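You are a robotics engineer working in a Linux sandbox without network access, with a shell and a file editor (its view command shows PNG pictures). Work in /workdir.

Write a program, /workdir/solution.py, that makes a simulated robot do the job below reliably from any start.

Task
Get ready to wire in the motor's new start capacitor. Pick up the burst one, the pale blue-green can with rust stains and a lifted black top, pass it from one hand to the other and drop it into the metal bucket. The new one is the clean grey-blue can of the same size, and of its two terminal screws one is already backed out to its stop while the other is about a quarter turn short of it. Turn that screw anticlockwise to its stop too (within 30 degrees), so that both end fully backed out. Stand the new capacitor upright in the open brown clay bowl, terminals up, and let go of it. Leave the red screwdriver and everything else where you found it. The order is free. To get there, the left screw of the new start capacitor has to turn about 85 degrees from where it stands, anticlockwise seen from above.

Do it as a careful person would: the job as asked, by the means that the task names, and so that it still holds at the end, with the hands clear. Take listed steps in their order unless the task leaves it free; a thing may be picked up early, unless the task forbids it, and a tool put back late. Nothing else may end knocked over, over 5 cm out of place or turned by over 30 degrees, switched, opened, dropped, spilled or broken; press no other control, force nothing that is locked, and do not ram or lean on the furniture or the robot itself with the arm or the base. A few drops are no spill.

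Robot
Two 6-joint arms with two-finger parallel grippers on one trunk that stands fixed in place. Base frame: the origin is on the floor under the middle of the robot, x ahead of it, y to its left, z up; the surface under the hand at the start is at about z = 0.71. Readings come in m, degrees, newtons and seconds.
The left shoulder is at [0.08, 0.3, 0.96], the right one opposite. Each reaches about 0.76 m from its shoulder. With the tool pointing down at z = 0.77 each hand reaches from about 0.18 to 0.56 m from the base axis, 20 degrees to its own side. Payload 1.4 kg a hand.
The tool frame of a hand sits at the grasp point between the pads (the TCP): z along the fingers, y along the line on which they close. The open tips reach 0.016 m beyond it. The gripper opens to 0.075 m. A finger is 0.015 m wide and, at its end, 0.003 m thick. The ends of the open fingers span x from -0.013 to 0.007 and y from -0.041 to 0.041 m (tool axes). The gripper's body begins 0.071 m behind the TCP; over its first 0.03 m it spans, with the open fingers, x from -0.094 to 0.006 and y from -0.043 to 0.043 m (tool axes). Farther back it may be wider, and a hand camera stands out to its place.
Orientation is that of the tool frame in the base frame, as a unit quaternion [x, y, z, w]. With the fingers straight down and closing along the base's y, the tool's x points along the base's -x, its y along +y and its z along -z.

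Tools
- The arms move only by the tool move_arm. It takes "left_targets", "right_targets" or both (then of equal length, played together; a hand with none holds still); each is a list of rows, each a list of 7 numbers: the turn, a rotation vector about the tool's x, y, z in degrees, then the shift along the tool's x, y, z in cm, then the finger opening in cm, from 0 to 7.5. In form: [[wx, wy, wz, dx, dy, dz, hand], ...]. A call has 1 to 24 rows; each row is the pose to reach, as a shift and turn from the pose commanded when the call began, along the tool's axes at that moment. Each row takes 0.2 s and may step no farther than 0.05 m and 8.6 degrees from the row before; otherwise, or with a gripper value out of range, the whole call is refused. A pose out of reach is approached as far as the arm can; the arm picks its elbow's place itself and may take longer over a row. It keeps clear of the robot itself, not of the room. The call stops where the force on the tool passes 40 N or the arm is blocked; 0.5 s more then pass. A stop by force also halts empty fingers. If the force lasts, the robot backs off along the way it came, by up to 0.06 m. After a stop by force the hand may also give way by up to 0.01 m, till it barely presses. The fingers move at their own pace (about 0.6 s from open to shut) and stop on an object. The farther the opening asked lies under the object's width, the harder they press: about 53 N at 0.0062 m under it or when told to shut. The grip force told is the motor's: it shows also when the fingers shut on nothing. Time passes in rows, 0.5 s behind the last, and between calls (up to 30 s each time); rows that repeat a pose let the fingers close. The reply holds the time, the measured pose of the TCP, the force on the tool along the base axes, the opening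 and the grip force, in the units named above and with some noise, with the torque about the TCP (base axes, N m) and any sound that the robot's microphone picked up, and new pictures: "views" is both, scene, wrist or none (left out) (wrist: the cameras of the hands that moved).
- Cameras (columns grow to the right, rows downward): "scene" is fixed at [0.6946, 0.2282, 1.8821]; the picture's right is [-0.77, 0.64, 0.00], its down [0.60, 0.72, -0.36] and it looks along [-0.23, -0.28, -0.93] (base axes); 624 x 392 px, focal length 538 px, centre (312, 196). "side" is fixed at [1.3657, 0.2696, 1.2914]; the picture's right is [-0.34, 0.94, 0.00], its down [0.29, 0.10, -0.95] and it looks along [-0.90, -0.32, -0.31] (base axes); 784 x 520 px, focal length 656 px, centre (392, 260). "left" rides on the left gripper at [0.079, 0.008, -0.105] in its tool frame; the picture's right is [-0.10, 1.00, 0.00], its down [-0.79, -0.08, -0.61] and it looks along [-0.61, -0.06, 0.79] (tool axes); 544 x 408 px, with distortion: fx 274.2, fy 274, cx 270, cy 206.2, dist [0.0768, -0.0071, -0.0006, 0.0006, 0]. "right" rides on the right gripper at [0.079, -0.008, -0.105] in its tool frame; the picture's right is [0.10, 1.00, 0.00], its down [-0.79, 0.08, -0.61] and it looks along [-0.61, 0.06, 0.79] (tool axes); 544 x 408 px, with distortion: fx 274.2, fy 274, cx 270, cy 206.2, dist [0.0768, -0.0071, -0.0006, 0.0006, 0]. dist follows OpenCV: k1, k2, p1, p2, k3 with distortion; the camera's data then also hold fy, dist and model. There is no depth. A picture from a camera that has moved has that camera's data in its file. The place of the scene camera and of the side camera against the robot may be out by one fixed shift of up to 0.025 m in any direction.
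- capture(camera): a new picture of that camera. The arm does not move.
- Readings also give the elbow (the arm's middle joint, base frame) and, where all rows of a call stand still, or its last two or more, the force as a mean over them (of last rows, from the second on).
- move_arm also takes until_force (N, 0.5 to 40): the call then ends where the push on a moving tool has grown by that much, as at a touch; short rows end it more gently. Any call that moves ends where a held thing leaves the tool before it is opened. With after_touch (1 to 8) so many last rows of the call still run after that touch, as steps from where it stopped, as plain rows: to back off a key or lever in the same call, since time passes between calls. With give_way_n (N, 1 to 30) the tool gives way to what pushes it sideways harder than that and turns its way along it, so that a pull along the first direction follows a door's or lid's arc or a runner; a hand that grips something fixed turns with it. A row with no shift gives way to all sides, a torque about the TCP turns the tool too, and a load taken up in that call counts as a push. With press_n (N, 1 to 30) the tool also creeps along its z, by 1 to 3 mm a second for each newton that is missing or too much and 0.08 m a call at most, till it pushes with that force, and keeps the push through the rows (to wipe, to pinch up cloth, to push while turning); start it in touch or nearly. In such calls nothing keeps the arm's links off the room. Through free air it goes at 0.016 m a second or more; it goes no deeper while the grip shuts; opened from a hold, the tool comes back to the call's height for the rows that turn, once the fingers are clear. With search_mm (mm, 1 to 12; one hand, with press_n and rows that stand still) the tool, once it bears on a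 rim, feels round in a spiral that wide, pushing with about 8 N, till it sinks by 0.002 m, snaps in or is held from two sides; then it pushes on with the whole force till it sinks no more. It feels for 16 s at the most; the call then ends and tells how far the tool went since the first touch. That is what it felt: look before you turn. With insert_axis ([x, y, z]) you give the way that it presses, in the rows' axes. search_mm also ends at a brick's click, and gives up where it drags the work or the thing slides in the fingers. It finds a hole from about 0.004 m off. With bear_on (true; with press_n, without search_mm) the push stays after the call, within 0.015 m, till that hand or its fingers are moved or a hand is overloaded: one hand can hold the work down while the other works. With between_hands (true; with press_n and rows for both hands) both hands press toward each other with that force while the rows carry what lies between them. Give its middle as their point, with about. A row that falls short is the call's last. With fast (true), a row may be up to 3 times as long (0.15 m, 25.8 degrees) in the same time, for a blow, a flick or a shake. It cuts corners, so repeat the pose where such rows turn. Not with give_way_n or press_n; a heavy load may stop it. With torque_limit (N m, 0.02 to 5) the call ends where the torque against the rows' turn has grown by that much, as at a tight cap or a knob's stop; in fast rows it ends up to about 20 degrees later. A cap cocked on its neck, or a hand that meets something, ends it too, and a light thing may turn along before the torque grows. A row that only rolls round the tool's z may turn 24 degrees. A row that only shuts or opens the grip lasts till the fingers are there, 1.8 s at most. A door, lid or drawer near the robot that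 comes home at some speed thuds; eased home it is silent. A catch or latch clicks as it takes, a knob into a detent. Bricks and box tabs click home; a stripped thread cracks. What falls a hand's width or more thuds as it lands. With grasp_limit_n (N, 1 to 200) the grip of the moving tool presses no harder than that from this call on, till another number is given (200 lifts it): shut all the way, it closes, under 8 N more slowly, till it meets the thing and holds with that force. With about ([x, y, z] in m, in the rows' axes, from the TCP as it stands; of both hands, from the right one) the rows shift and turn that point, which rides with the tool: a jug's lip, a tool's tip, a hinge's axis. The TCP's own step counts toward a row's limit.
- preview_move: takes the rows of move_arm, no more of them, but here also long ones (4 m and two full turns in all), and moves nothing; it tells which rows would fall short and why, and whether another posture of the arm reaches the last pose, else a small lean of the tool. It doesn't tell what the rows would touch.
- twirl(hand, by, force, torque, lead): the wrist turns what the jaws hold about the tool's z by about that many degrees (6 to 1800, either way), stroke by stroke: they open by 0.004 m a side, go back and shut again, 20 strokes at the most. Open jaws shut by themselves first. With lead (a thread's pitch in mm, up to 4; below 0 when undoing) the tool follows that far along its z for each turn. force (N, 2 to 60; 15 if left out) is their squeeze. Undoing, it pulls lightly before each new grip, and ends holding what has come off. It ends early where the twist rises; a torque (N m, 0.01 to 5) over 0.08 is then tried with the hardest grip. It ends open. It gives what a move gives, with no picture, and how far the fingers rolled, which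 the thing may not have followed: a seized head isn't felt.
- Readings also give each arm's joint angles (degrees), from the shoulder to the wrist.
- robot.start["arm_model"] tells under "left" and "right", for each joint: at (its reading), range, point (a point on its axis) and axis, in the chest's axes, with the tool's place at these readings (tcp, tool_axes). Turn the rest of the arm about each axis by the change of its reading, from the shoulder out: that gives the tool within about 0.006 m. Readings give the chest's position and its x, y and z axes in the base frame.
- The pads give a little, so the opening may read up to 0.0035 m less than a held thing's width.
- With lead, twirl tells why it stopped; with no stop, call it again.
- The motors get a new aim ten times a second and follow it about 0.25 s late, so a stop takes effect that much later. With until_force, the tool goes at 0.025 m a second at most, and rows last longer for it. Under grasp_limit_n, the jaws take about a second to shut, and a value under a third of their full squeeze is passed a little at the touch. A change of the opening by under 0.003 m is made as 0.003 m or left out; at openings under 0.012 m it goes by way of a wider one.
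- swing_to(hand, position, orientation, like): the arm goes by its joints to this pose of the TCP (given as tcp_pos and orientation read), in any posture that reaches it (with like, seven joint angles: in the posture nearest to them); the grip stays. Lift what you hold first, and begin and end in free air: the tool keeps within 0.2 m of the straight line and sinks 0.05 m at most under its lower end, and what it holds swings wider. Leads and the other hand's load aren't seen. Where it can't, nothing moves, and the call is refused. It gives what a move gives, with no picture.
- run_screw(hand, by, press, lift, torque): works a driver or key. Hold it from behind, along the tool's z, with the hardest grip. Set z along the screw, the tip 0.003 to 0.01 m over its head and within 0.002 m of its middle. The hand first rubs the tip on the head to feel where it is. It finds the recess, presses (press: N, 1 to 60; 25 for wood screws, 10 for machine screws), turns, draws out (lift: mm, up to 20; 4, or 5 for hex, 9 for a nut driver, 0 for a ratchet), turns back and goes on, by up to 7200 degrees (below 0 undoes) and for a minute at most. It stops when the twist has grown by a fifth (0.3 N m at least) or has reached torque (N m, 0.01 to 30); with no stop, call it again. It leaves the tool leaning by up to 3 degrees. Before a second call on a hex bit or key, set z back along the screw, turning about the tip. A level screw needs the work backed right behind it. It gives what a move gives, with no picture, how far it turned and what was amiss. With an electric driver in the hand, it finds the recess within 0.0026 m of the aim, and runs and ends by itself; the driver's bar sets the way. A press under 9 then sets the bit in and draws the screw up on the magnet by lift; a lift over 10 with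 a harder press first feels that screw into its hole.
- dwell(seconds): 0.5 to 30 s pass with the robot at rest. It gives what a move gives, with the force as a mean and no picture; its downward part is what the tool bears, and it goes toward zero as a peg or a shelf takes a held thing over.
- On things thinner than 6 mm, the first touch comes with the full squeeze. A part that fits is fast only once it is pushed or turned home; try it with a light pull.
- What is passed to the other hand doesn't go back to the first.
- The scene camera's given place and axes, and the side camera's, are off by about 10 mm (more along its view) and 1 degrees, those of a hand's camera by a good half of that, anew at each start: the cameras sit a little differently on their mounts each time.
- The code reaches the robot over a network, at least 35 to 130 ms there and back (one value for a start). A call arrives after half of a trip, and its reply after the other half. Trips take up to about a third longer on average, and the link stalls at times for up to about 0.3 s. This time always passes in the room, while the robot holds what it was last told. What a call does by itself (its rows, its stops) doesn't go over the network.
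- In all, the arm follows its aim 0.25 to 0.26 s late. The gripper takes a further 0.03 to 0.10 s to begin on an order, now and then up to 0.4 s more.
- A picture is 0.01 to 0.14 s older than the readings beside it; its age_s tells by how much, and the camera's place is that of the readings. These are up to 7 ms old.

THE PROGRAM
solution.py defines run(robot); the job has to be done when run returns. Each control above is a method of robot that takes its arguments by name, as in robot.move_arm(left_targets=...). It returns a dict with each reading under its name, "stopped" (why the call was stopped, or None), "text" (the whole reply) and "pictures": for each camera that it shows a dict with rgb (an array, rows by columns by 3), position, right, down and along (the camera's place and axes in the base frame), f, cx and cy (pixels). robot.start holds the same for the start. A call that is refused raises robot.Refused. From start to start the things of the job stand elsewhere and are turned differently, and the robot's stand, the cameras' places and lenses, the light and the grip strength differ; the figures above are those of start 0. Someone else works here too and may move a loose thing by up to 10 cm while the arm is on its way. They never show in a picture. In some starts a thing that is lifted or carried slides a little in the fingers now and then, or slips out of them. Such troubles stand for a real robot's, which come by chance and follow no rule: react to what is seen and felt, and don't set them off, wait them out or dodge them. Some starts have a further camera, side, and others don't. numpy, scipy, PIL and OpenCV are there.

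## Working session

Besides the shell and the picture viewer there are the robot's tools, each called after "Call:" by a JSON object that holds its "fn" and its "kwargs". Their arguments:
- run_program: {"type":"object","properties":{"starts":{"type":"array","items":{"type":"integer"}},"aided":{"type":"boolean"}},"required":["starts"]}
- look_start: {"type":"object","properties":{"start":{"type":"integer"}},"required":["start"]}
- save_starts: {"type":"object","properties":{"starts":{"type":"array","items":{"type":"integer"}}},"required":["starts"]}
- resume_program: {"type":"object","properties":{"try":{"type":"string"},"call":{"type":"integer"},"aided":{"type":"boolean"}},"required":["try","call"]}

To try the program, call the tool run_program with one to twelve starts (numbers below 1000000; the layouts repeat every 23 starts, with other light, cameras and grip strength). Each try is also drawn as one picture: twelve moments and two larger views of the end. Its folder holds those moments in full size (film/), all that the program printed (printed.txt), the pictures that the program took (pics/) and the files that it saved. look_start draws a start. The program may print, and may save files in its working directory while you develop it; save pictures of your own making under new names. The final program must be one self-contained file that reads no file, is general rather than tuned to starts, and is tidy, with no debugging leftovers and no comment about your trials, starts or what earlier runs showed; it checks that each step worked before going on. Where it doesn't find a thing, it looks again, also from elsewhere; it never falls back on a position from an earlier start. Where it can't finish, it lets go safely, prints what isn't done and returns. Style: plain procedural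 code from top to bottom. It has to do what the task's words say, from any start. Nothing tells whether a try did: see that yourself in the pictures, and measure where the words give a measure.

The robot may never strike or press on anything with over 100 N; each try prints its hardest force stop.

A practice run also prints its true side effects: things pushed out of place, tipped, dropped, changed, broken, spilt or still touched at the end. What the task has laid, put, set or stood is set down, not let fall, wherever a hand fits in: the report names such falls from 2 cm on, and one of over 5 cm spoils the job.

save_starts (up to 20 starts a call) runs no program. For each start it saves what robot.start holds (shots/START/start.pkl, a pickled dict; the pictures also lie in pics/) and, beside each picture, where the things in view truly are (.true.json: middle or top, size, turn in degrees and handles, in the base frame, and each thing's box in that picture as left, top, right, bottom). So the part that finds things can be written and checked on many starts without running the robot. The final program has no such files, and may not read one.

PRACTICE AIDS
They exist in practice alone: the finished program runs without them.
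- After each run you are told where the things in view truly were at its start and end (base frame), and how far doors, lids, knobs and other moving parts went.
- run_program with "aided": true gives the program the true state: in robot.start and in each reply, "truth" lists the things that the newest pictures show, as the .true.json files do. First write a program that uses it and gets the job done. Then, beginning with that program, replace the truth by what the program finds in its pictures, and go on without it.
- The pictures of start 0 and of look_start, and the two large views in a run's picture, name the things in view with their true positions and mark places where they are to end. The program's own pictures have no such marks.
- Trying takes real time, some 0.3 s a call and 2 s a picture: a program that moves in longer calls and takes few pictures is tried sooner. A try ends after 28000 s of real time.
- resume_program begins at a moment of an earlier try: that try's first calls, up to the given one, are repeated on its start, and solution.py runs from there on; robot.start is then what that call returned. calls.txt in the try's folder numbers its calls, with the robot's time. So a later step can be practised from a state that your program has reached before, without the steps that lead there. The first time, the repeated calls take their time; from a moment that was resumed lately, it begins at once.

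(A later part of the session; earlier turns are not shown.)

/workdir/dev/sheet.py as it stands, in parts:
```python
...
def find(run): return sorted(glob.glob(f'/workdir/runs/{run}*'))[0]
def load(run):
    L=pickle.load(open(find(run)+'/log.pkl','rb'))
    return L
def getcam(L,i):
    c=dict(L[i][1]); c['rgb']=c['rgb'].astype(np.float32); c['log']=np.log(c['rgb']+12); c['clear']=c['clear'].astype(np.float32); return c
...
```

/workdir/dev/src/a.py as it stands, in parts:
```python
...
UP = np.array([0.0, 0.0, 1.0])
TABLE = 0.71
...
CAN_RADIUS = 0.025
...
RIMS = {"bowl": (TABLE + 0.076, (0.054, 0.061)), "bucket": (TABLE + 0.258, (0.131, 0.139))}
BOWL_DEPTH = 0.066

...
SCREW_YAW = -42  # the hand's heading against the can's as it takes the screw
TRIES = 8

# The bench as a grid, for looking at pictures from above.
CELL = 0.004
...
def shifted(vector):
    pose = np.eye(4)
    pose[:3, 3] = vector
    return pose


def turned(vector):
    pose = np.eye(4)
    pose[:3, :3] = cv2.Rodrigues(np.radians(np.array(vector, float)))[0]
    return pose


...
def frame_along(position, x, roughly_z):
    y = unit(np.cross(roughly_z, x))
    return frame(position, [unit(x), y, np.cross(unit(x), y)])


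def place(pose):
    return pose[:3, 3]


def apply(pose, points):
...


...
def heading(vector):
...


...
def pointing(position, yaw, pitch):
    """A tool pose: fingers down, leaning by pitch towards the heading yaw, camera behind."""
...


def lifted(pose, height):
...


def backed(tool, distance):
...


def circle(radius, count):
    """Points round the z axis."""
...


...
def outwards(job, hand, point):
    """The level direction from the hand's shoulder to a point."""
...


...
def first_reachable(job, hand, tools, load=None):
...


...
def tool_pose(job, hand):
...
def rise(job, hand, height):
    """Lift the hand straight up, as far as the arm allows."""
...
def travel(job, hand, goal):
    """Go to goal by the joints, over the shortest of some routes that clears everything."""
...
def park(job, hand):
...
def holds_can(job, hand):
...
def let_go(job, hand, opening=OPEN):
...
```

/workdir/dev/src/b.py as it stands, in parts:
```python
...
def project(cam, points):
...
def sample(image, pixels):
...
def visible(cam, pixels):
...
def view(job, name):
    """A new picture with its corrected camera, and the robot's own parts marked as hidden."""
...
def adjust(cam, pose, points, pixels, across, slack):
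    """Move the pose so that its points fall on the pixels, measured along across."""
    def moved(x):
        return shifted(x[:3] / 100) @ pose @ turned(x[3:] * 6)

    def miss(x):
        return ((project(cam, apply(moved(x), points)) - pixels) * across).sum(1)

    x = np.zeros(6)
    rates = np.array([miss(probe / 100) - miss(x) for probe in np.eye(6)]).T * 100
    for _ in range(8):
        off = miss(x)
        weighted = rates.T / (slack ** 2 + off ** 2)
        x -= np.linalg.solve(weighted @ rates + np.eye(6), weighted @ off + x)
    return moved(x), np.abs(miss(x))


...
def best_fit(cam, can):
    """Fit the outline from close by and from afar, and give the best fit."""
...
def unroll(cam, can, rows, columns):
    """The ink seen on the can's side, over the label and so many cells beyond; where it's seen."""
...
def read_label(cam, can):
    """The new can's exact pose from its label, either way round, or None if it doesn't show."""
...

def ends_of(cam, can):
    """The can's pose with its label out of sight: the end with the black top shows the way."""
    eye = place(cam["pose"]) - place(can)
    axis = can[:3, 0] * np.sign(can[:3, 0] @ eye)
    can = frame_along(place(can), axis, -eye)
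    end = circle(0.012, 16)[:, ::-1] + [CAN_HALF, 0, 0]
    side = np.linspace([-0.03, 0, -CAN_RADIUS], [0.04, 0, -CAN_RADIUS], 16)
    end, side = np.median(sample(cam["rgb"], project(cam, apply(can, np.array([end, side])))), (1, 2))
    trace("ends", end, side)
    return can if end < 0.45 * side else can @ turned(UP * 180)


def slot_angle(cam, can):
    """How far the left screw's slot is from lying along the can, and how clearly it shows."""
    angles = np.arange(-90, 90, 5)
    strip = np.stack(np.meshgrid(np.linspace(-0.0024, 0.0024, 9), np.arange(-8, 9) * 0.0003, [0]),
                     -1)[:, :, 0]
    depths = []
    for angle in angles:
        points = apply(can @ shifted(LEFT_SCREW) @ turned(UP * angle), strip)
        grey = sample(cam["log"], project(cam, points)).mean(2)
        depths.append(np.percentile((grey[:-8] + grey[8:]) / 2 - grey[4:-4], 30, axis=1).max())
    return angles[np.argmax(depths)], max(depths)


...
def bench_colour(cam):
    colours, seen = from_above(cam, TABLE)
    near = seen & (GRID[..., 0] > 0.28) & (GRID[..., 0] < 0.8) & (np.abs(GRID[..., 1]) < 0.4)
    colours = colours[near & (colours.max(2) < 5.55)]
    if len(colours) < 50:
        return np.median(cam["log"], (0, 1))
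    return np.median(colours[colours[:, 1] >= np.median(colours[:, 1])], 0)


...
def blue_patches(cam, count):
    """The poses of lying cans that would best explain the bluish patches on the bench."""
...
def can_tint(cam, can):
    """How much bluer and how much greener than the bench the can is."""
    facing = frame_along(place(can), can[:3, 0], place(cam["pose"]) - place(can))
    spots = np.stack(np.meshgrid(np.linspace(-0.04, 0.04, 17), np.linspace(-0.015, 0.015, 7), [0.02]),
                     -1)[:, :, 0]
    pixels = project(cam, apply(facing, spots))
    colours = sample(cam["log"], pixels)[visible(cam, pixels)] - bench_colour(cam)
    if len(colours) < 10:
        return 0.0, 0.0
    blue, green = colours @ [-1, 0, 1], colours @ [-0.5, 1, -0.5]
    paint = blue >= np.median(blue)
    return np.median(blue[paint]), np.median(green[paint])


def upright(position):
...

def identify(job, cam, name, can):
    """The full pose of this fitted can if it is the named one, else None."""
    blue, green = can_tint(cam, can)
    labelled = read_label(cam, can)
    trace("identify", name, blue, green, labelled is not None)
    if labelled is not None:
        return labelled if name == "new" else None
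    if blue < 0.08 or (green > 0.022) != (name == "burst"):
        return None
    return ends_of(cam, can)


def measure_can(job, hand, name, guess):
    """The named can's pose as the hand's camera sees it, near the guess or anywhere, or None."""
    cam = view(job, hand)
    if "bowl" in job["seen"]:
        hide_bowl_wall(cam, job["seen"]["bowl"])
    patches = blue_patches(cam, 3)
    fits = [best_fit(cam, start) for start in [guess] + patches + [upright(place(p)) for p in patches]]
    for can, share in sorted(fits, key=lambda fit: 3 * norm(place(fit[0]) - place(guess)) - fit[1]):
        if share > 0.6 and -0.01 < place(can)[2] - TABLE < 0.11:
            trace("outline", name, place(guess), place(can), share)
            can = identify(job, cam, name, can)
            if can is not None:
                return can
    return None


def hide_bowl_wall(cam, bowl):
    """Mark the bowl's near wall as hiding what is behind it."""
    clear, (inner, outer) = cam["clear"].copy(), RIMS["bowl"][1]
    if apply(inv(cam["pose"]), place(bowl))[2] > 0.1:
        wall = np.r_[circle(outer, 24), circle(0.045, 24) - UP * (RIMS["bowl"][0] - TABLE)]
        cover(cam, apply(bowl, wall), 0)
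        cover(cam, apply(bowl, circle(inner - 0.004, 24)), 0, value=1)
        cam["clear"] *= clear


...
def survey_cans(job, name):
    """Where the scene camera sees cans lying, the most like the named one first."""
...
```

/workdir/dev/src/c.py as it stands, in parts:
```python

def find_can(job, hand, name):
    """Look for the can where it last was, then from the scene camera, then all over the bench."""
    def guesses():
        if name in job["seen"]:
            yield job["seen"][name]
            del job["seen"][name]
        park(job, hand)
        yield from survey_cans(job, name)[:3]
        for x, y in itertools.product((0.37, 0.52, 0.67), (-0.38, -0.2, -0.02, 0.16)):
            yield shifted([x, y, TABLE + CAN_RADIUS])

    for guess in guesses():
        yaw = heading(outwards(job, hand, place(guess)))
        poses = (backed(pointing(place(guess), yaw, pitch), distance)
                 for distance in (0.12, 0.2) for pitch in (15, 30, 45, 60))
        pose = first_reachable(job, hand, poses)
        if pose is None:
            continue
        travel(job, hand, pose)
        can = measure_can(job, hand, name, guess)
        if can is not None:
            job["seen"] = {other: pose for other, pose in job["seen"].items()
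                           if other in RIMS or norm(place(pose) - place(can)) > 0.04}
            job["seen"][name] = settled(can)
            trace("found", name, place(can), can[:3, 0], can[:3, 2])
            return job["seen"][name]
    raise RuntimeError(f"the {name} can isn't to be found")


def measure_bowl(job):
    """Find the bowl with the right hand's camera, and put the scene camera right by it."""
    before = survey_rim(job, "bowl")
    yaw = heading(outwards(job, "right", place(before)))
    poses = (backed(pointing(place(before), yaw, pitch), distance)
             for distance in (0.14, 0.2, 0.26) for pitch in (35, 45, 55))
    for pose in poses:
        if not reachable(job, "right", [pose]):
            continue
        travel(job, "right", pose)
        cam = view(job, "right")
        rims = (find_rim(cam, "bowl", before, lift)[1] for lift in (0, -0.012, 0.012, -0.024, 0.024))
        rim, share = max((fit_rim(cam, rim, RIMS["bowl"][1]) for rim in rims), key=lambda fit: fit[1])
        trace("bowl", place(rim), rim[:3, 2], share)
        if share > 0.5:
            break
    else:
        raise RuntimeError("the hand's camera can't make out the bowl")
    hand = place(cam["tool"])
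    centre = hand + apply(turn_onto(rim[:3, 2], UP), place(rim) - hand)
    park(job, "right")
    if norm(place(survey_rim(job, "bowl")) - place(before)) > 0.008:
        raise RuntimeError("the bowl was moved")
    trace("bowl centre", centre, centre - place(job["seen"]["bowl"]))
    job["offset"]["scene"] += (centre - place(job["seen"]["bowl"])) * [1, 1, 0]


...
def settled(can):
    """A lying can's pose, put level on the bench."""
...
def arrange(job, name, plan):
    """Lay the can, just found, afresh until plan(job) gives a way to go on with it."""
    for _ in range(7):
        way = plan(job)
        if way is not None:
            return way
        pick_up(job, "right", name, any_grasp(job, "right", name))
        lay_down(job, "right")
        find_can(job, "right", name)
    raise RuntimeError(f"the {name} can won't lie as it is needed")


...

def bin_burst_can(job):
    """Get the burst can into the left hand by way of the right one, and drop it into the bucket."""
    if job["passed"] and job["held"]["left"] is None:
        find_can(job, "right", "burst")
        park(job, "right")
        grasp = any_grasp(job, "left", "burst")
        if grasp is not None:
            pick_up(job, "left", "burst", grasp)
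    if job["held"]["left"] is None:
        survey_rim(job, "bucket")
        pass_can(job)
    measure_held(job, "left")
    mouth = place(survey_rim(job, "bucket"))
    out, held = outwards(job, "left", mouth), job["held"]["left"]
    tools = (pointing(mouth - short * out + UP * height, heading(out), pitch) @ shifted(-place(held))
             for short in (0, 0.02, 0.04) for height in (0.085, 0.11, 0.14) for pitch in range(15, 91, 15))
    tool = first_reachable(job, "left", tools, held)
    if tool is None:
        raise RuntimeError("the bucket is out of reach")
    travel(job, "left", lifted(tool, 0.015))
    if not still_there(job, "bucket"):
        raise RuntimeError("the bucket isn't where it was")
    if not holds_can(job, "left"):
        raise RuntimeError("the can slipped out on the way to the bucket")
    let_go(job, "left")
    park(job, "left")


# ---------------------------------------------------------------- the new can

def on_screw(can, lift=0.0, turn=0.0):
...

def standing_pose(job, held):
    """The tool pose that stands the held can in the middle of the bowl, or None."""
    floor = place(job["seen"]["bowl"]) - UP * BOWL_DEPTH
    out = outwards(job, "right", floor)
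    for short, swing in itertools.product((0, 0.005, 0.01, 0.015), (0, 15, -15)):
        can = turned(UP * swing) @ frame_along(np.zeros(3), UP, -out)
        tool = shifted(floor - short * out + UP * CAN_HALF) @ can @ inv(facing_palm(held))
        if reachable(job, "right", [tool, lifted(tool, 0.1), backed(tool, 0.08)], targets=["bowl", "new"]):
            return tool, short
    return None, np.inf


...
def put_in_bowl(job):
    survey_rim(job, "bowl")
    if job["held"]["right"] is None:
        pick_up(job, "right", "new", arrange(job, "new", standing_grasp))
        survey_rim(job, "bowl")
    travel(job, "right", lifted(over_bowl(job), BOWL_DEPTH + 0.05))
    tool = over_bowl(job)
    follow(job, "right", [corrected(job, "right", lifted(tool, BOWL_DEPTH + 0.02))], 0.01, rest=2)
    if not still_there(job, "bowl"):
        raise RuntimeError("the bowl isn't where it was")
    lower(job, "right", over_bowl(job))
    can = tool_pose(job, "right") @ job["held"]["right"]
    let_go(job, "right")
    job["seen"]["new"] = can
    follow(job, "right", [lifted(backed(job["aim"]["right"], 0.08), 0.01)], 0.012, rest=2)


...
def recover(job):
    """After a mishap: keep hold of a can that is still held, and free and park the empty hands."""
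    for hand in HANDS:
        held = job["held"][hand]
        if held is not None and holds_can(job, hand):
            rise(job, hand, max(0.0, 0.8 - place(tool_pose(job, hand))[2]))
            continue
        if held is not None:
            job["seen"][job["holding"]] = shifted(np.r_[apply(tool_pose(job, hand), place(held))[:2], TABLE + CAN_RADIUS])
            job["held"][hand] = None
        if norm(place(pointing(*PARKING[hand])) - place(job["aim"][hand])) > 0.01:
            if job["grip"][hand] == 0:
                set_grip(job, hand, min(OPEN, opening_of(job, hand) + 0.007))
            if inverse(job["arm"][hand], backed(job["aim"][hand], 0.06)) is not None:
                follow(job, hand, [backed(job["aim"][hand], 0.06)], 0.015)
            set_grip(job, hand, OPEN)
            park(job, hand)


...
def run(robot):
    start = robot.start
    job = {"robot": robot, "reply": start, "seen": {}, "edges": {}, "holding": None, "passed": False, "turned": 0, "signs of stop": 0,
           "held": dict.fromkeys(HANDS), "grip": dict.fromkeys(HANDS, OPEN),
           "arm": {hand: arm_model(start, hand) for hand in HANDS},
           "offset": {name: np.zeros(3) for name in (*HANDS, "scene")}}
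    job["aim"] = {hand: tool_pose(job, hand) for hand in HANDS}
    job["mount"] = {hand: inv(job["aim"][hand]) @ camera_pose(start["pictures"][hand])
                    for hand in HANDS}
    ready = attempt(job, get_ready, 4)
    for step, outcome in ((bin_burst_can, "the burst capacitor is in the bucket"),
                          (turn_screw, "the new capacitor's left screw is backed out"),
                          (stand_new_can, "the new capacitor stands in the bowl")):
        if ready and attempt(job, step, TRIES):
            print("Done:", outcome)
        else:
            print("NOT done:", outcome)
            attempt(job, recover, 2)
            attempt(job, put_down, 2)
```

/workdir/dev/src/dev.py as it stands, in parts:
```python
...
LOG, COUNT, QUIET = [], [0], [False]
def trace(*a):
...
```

```bash
cd /workdir; python3 - <<'E'
p='dev/src/b.py'; s=open(p).read()
a=s.index('def ends_of'); b=s.index('def slot_angle')
s=s[:a]+'''def without_label(cam, can):
    """The can's pose with its label turned away.

    The end with the terminals is the uneven one, and print at one edge shows the way to the label.
    """
    eye = place(cam["pose"]) - place(can)
    can = frame_along(place(can), can[:3, 0] * np.sign(can[:3, 0] @ eye), eye)
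    end = np.array([circle(radius, 16)[:, ::-1] + [x, 0, 0]
                    for radius in (0.004, 0.008, 0.012) for x in (0.05, 0.054, 0.058)])
    pixels = project(cam, apply(can, end))
    greys = sample(cam["log"], pixels).mean(2)[visible(cam, pixels)]
    trace("end", len(greys), np.ptp(np.percentile(greys, (5, 90))) if len(greys) else 0)
    if len(greys) < 50 or np.ptp(np.percentile(greys, (5, 90))) < 0.55:
        can = can @ turned(UP * 180)
    inked = (unroll(cam, can, 16, 0)[0] > 0.15).sum(1)
    trace("inked", inked[:64].sum(), inked[64:].sum())
    return can @ turned([120 if inked[:64].sum() > inked[64:].sum() + 25 else -120, 0, 0])


'''+s[b:]
s=s.replace('''    colours = sample(cam["log"], pixels)[visible(cam, pixels)] - bench_colour(cam)
    if len(colours) < 10:
        return 0.0, 0.0
''','''    colours = sample(cam["log"], pixels)[visible(cam, pixels)]
    colours = colours[colours.max(1) < GLARE] - bench_colour(cam)
    if len(colours) < 10:
        return 0.0, 0.0
''').replace("(colours.max(2) < 5.55)","(colours.max(2) < GLARE)")
a=s.index('def identify'); b=s.index('def hide_bowl_wall')
s=s[:a]+'''def identify(job, cam, name, can):
    """The full pose of this fitted can if it is the named one, else None."""
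    blue, green = can_tint(cam, can)
    labelled = read_label(cam, can)
    trace("identify", name, blue, green, labelled is not None)
    if labelled is not None:
        return labelled if name == "new" else None
    looks_burst = green > 0.025 and not job["binned"]
    return without_label(cam, can) if blue > 0.08 and looks_burst == (name == "burst") else None


def measure_can(job, hand, name, guess):
    """The named can's pose as the hand's camera sees it, at the guess or round about, or None."""
    cam = view(job, hand)
    if "bowl" in job["seen"]:
        hide_bowl_wall(cam, job["seen"]["bowl"])
    patches = blue_patches(cam, 3)
    fits = [best_fit(cam, start) for start in [guess] + patches + [upright(place(p)) for p in patches]]
    fits = [(can, share, norm(place(can) - place(guess))) for can, share in fits]
    for can, share, away in sorted(fits, key=lambda fit: 3 * fit[2] - fit[1]):
        if share > 0.6 and away < 0.25 and -0.01 < place(can)[2] - TABLE < 0.11:
            trace("outline", name, place(guess), place(can), share)
            can = identify(job, cam, name, can)
            if can is not None:
                return can
    return None


'''+s[b:]
open(p,'w').write(s)

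p='dev/src/a.py'; s=open(p).read()
s=s.replace("TRIES = 8\n","TRIES = 10\n").replace("BOWL_DEPTH = 0.066","BOWL_DEPTH = 0.067")
s=s.replace("# The bench as a grid","GLARE = 5.55  # the log of the brightness from which colours are washed out\n\n# The bench as a grid")
open(p,'w').write(s)

p='dev/src/c.py'; s=open(p).read()
a=s.index('def find_can'); b=s.index('def measure_bowl')
s=s[:a]+'''def look_at_can(job, name, guess):
    """Hold the right hand's camera over the guess, and give the named can's pose or None."""
    yaw = heading(outwards(job, "right", place(guess)))
    poses = (backed(pointing(place(guess), yaw, pitch), distance)
             for distance in (0.12, 0.2) for pitch in (15, 30, 45, 60))
    pose = first_reachable(job, "right", poses)
    if pose is None:
        return None
    travel(job, "right", pose)
    return measure_can(job, "right", name, guess)


def find_can(job, name):
    """Look for the can where it last was, then from the scene camera, then all over the bench."""
    def guesses():
        if name in job["seen"]:
            yield job["seen"][name]
            del job["seen"][name]
        park(job, "right")
        yield from survey_cans(job, name)[:3]
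        for x, y in itertools.product((0.37, 0.52, 0.67), (-0.38, -0.2, -0.02, 0.16)):
            yield shifted([x, y, TABLE + CAN_RADIUS])

    for guess in guesses():
        can = look_at_can(job, name, guess)
        if can is not None and norm(place(can) - place(guess)) > 0.03:
            job["seen"][name] = can
            can = look_at_can(job, name, can)
        if can is not None:
            job["seen"] = {other: pose for other, pose in job["seen"].items()
                           if other in RIMS or norm(place(pose) - place(can)) > 0.04}
            job["seen"][name] = settled(can)
            trace("found", name, place(can), can[:3, 0], can[:3, 2])
            return job["seen"][name]
    raise RuntimeError(f"the {name} can isn't to be found")


'''+s[b:]
s=s.replace('find_can(job, "right", ','find_can(job, ')
s=s.replace('''            del job["seen"][name]
        park''','''            job["seen"].pop(name)
        park''')
s=s.replace("for _ in range(7):\n        way = plan(job)","for _ in range(8):\n        way = plan(job)")
s=s.replace('''[tool, lifted(tool, 0.1), backed(tool, 0.08)], targets''','''[tool, lifted(tool, 0.11), clear_of_can(tool)], targets''')
s=s.replace('''[lifted(backed(job["aim"]["right"], 0.08), 0.01)], 0.012, rest=2)''','''[clear_of_can(job["aim"]["right"])], 0.012, rest=2)''')
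s=s.replace('''def standing_pose(job, held):''','''def clear_of_can(tool):
    return lifted(backed(tool, 0.06), 0.015)


def standing_pose(job, held):''')
s=s.replace('''    let_go(job, "left")
    park(job, "left")
''','''    let_go(job, "left")
    job["seen"]["burst"] = shifted(mouth)
    park(job, "left")
    if not in_bucket(job):
        raise RuntimeError("the burst can is still on the bench")
''')
s=s.replace('''def bin_burst_can(job):
    """Get the burst can into the left hand by way of the right one, and drop it into the bucket."""
    if job["passed"] and job["held"]["left"] is None:
''','''def in_bucket(job):
    """Whether the burst can left the hand over the bucket, and the bench shows only one can."""
    last = job["seen"].get("burst")
    if last is None or norm((place(last) - place(job["seen"]["bucket"]))[:2]) > RIMS["bucket"][1][1]:
        return False
    job["binned"] = len(survey_cans(job, "burst")) < 2
    del job["seen"]["burst"]
    return job["binned"]


def bin_burst_can(job):
    """Get the burst can into the left hand by way of the right one, and drop it into the bucket."""
    if job["passed"] and job["held"]["left"] is None:
        if in_bucket(job):
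            return
''')
s=s.replace('''"passed": False,''','''"passed": False, "binned": False,''')
s=s.replace('''        if held is not None and holds_can(job, hand):
            rise(job, hand, max(0.0, 0.8 - place(tool_pose(job, hand))[2]))
            continue
''','''        if held is not None and holds_can(job, hand):
            continue
''')
open(p,'w').write(s)
E
python3 dev/build.py; cat > /tmp/t3.py <<'E'
import sys,re; sys.path.insert(0,'/workdir/dev')
from sheet import *
from sol import *
import sol
run='014_start4'; L=load(run); txt=open(find(run)+'/printed.txt').read()
for m in re.finditer(r'view (\d+) (right|left) .*\n +outline (\w+) \[.*?\] \[(.*?)\]',txt):
    i=int(m.group(1)); cam=getcam(L,i)
    if not 22<i<54: continue
    p=np.array(m.group(4).split(),float)
    can,share=max([best_fit(cam,shifted(p)@turned(UP*y)) for y in (0,-30,20)],key=lambda f:f[1])
    print(i,np.round(can_tint(cam,can),3),end=' '); QUIET[0]=False; c=without_label(cam,can); print('      ',c[:3,0],c[:3,2])
E
python3 /tmp/t3.py | paste - - - | cut -c1-170
```

```text
1486 lines
23 [0.37  0.006]     end 144 0.1872	    inked 1270 3567	       [ 0.9968  0.0141 -0.0781] [-0.0288  0.9814 -0.1896]
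24 [0.273 0.024]     end 144 0.1308	    inked 0 0	       [ 0.9379 -0.3454 -0.0312] [ 0.3433  0.9374 -0.0589]
25 [0.351 0.013]     end 144 0.1707	    inked 0 0	       [ 0.9385 -0.3381 -0.0697] [0.3403 0.94   0.0223]
26 [ 0.266 -0.003]     end 144 0.1216	    inked 502 557	       [ 0.9209 -0.3634  0.141 ] [ 0.3872  0.8112 -0.4382]
27 [0.333 0.002]     end 144 0.1409	    inked 0 0	       [ 0.9363 -0.3501 -0.028 ] [ 0.2927  0.8217 -0.489 ]
28 [0.314 0.019]     end 87 0.2065	    inked 8 1628	       [ 0.9535 -0.2936 -0.0674] [ 0.2932  0.9559 -0.0162]
29 [ 0.269 -0.003]     end 108 0.1084	    inked 345 1895	       [ 0.9343 -0.3512  0.0606] [ 0.3406  0.8299 -0.4419]
30 [0.298 0.001]     end 144 0.0872	    inked 39 130	       [ 0.9498 -0.3117 -0.0271] [ 0.2701  0.8608 -0.4314]
32 [ 0.323 -0.005]     end 144 0.2256	    inked 0 0	       [ 0.9601  0.2682 -0.0791] [-0.2788  0.9393 -0.1997]
33 [0.436 0.011]     end 144 0.1464	    inked 0 0	       [ 0.9668  0.2437 -0.0762] [-0.2112  0.5957 -0.775 ]
34 [0.439 0.007]     end 144 0.1994	    inked 0 1	       [ 0.9671  0.2425 -0.0772] [-0.2147  0.615  -0.7587]
36 [0.385 0.001]     end 144 1.0364	    inked 0 101	       [-0.8597  0.5081  0.0519] [-0.3169 -0.451  -0.8343]
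37 [0.377 0.002]     end 144 0.8474	    inked 0 0	       [-0.8554  0.5155  0.0512] [-0.5144 -0.8336 -0.2014]
38 [0.385 0.002]     end 144 0.791	    inked 0 0	       [-0.8547  0.5168  0.0492] [-0.5155 -0.8337 -0.1977]
39 [0.412 0.005]     end 37 0.6963	    inked 2 264	       [ 0.8346 -0.5488  0.0473] [ 0.5447  0.8095 -0.2193]
40 [0.38  0.002]     end 144 0.3165	    inked 1680 0	       [-0.8581  0.513   0.0211] [ 0.3111  0.5522 -0.7735]
41 [0.388 0.005]     end 144 0.2727	    inked 1338 0	       [-0.854   0.5195  0.0283] [ 0.3155  0.5605 -0.7657]
43 [0.357 0.003]     end 142 0.1842	    inked 1646 0	       [ 0.9641  0.2542 -0.0772] [ 0.1801 -0.839  -0.5134]
44 [0.415 0.011]     end 144 0.1726	    inked 559 0	       [ 0.9667  0.2415 -0.0841] [ 0.2251 -0.9596 -0.1688]
45 [0.425 0.005]     end 144 0.237	    inked 468 0	       [ 0.9671  0.2433 -0.0742] [ 0.2273 -0.9576 -0.1771]
47 [0.379 0.   ]     end 144 0.6535	    inked 0 39	       [-0.8578  0.5136  0.0213] [-0.2908 -0.4506 -0.844 ]
48 [0.378 0.   ]     end 144 1.0404	    inked 1329 0	       [-0.8589  0.5099  0.0482] [ 0.2945  0.5687 -0.7681]
49 [0.387 0.003]     end 144 0.9931	    inked 947 0	       [-0.8566  0.5137  0.0482] [ 0.3126  0.591  -0.7436]
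51 [0.345 0.002]     end 124 1.4307	    inked 1295 0	       [-0.958  -0.2775  0.0725] [-0.2813  0.8598 -0.4261]
52 [0.417 0.009]     end 144 1.2987	    inked 2869 0	       [-0.9618 -0.2617  0.0801] [-0.2267  0.5975 -0.7691]
53 [0.433 0.001]     end 144 1.2601	    inked 2571 0	       [-0.9622 -0.2623  0.0733] [-0.2246  0.6117 -0.7585]
```

```bash
cd /workdir; python3 - <<'E'
p='dev/src/c.py'; s=open(p).read()
s=s.replace('''            job["seen"][name] = can
            can = look_at_can(job, name, can)''','''            can = look_at_can(job, name, can)''')
open(p,'w').write(s)
E
python3 dev/build.py
```

```text
1485 lines
```

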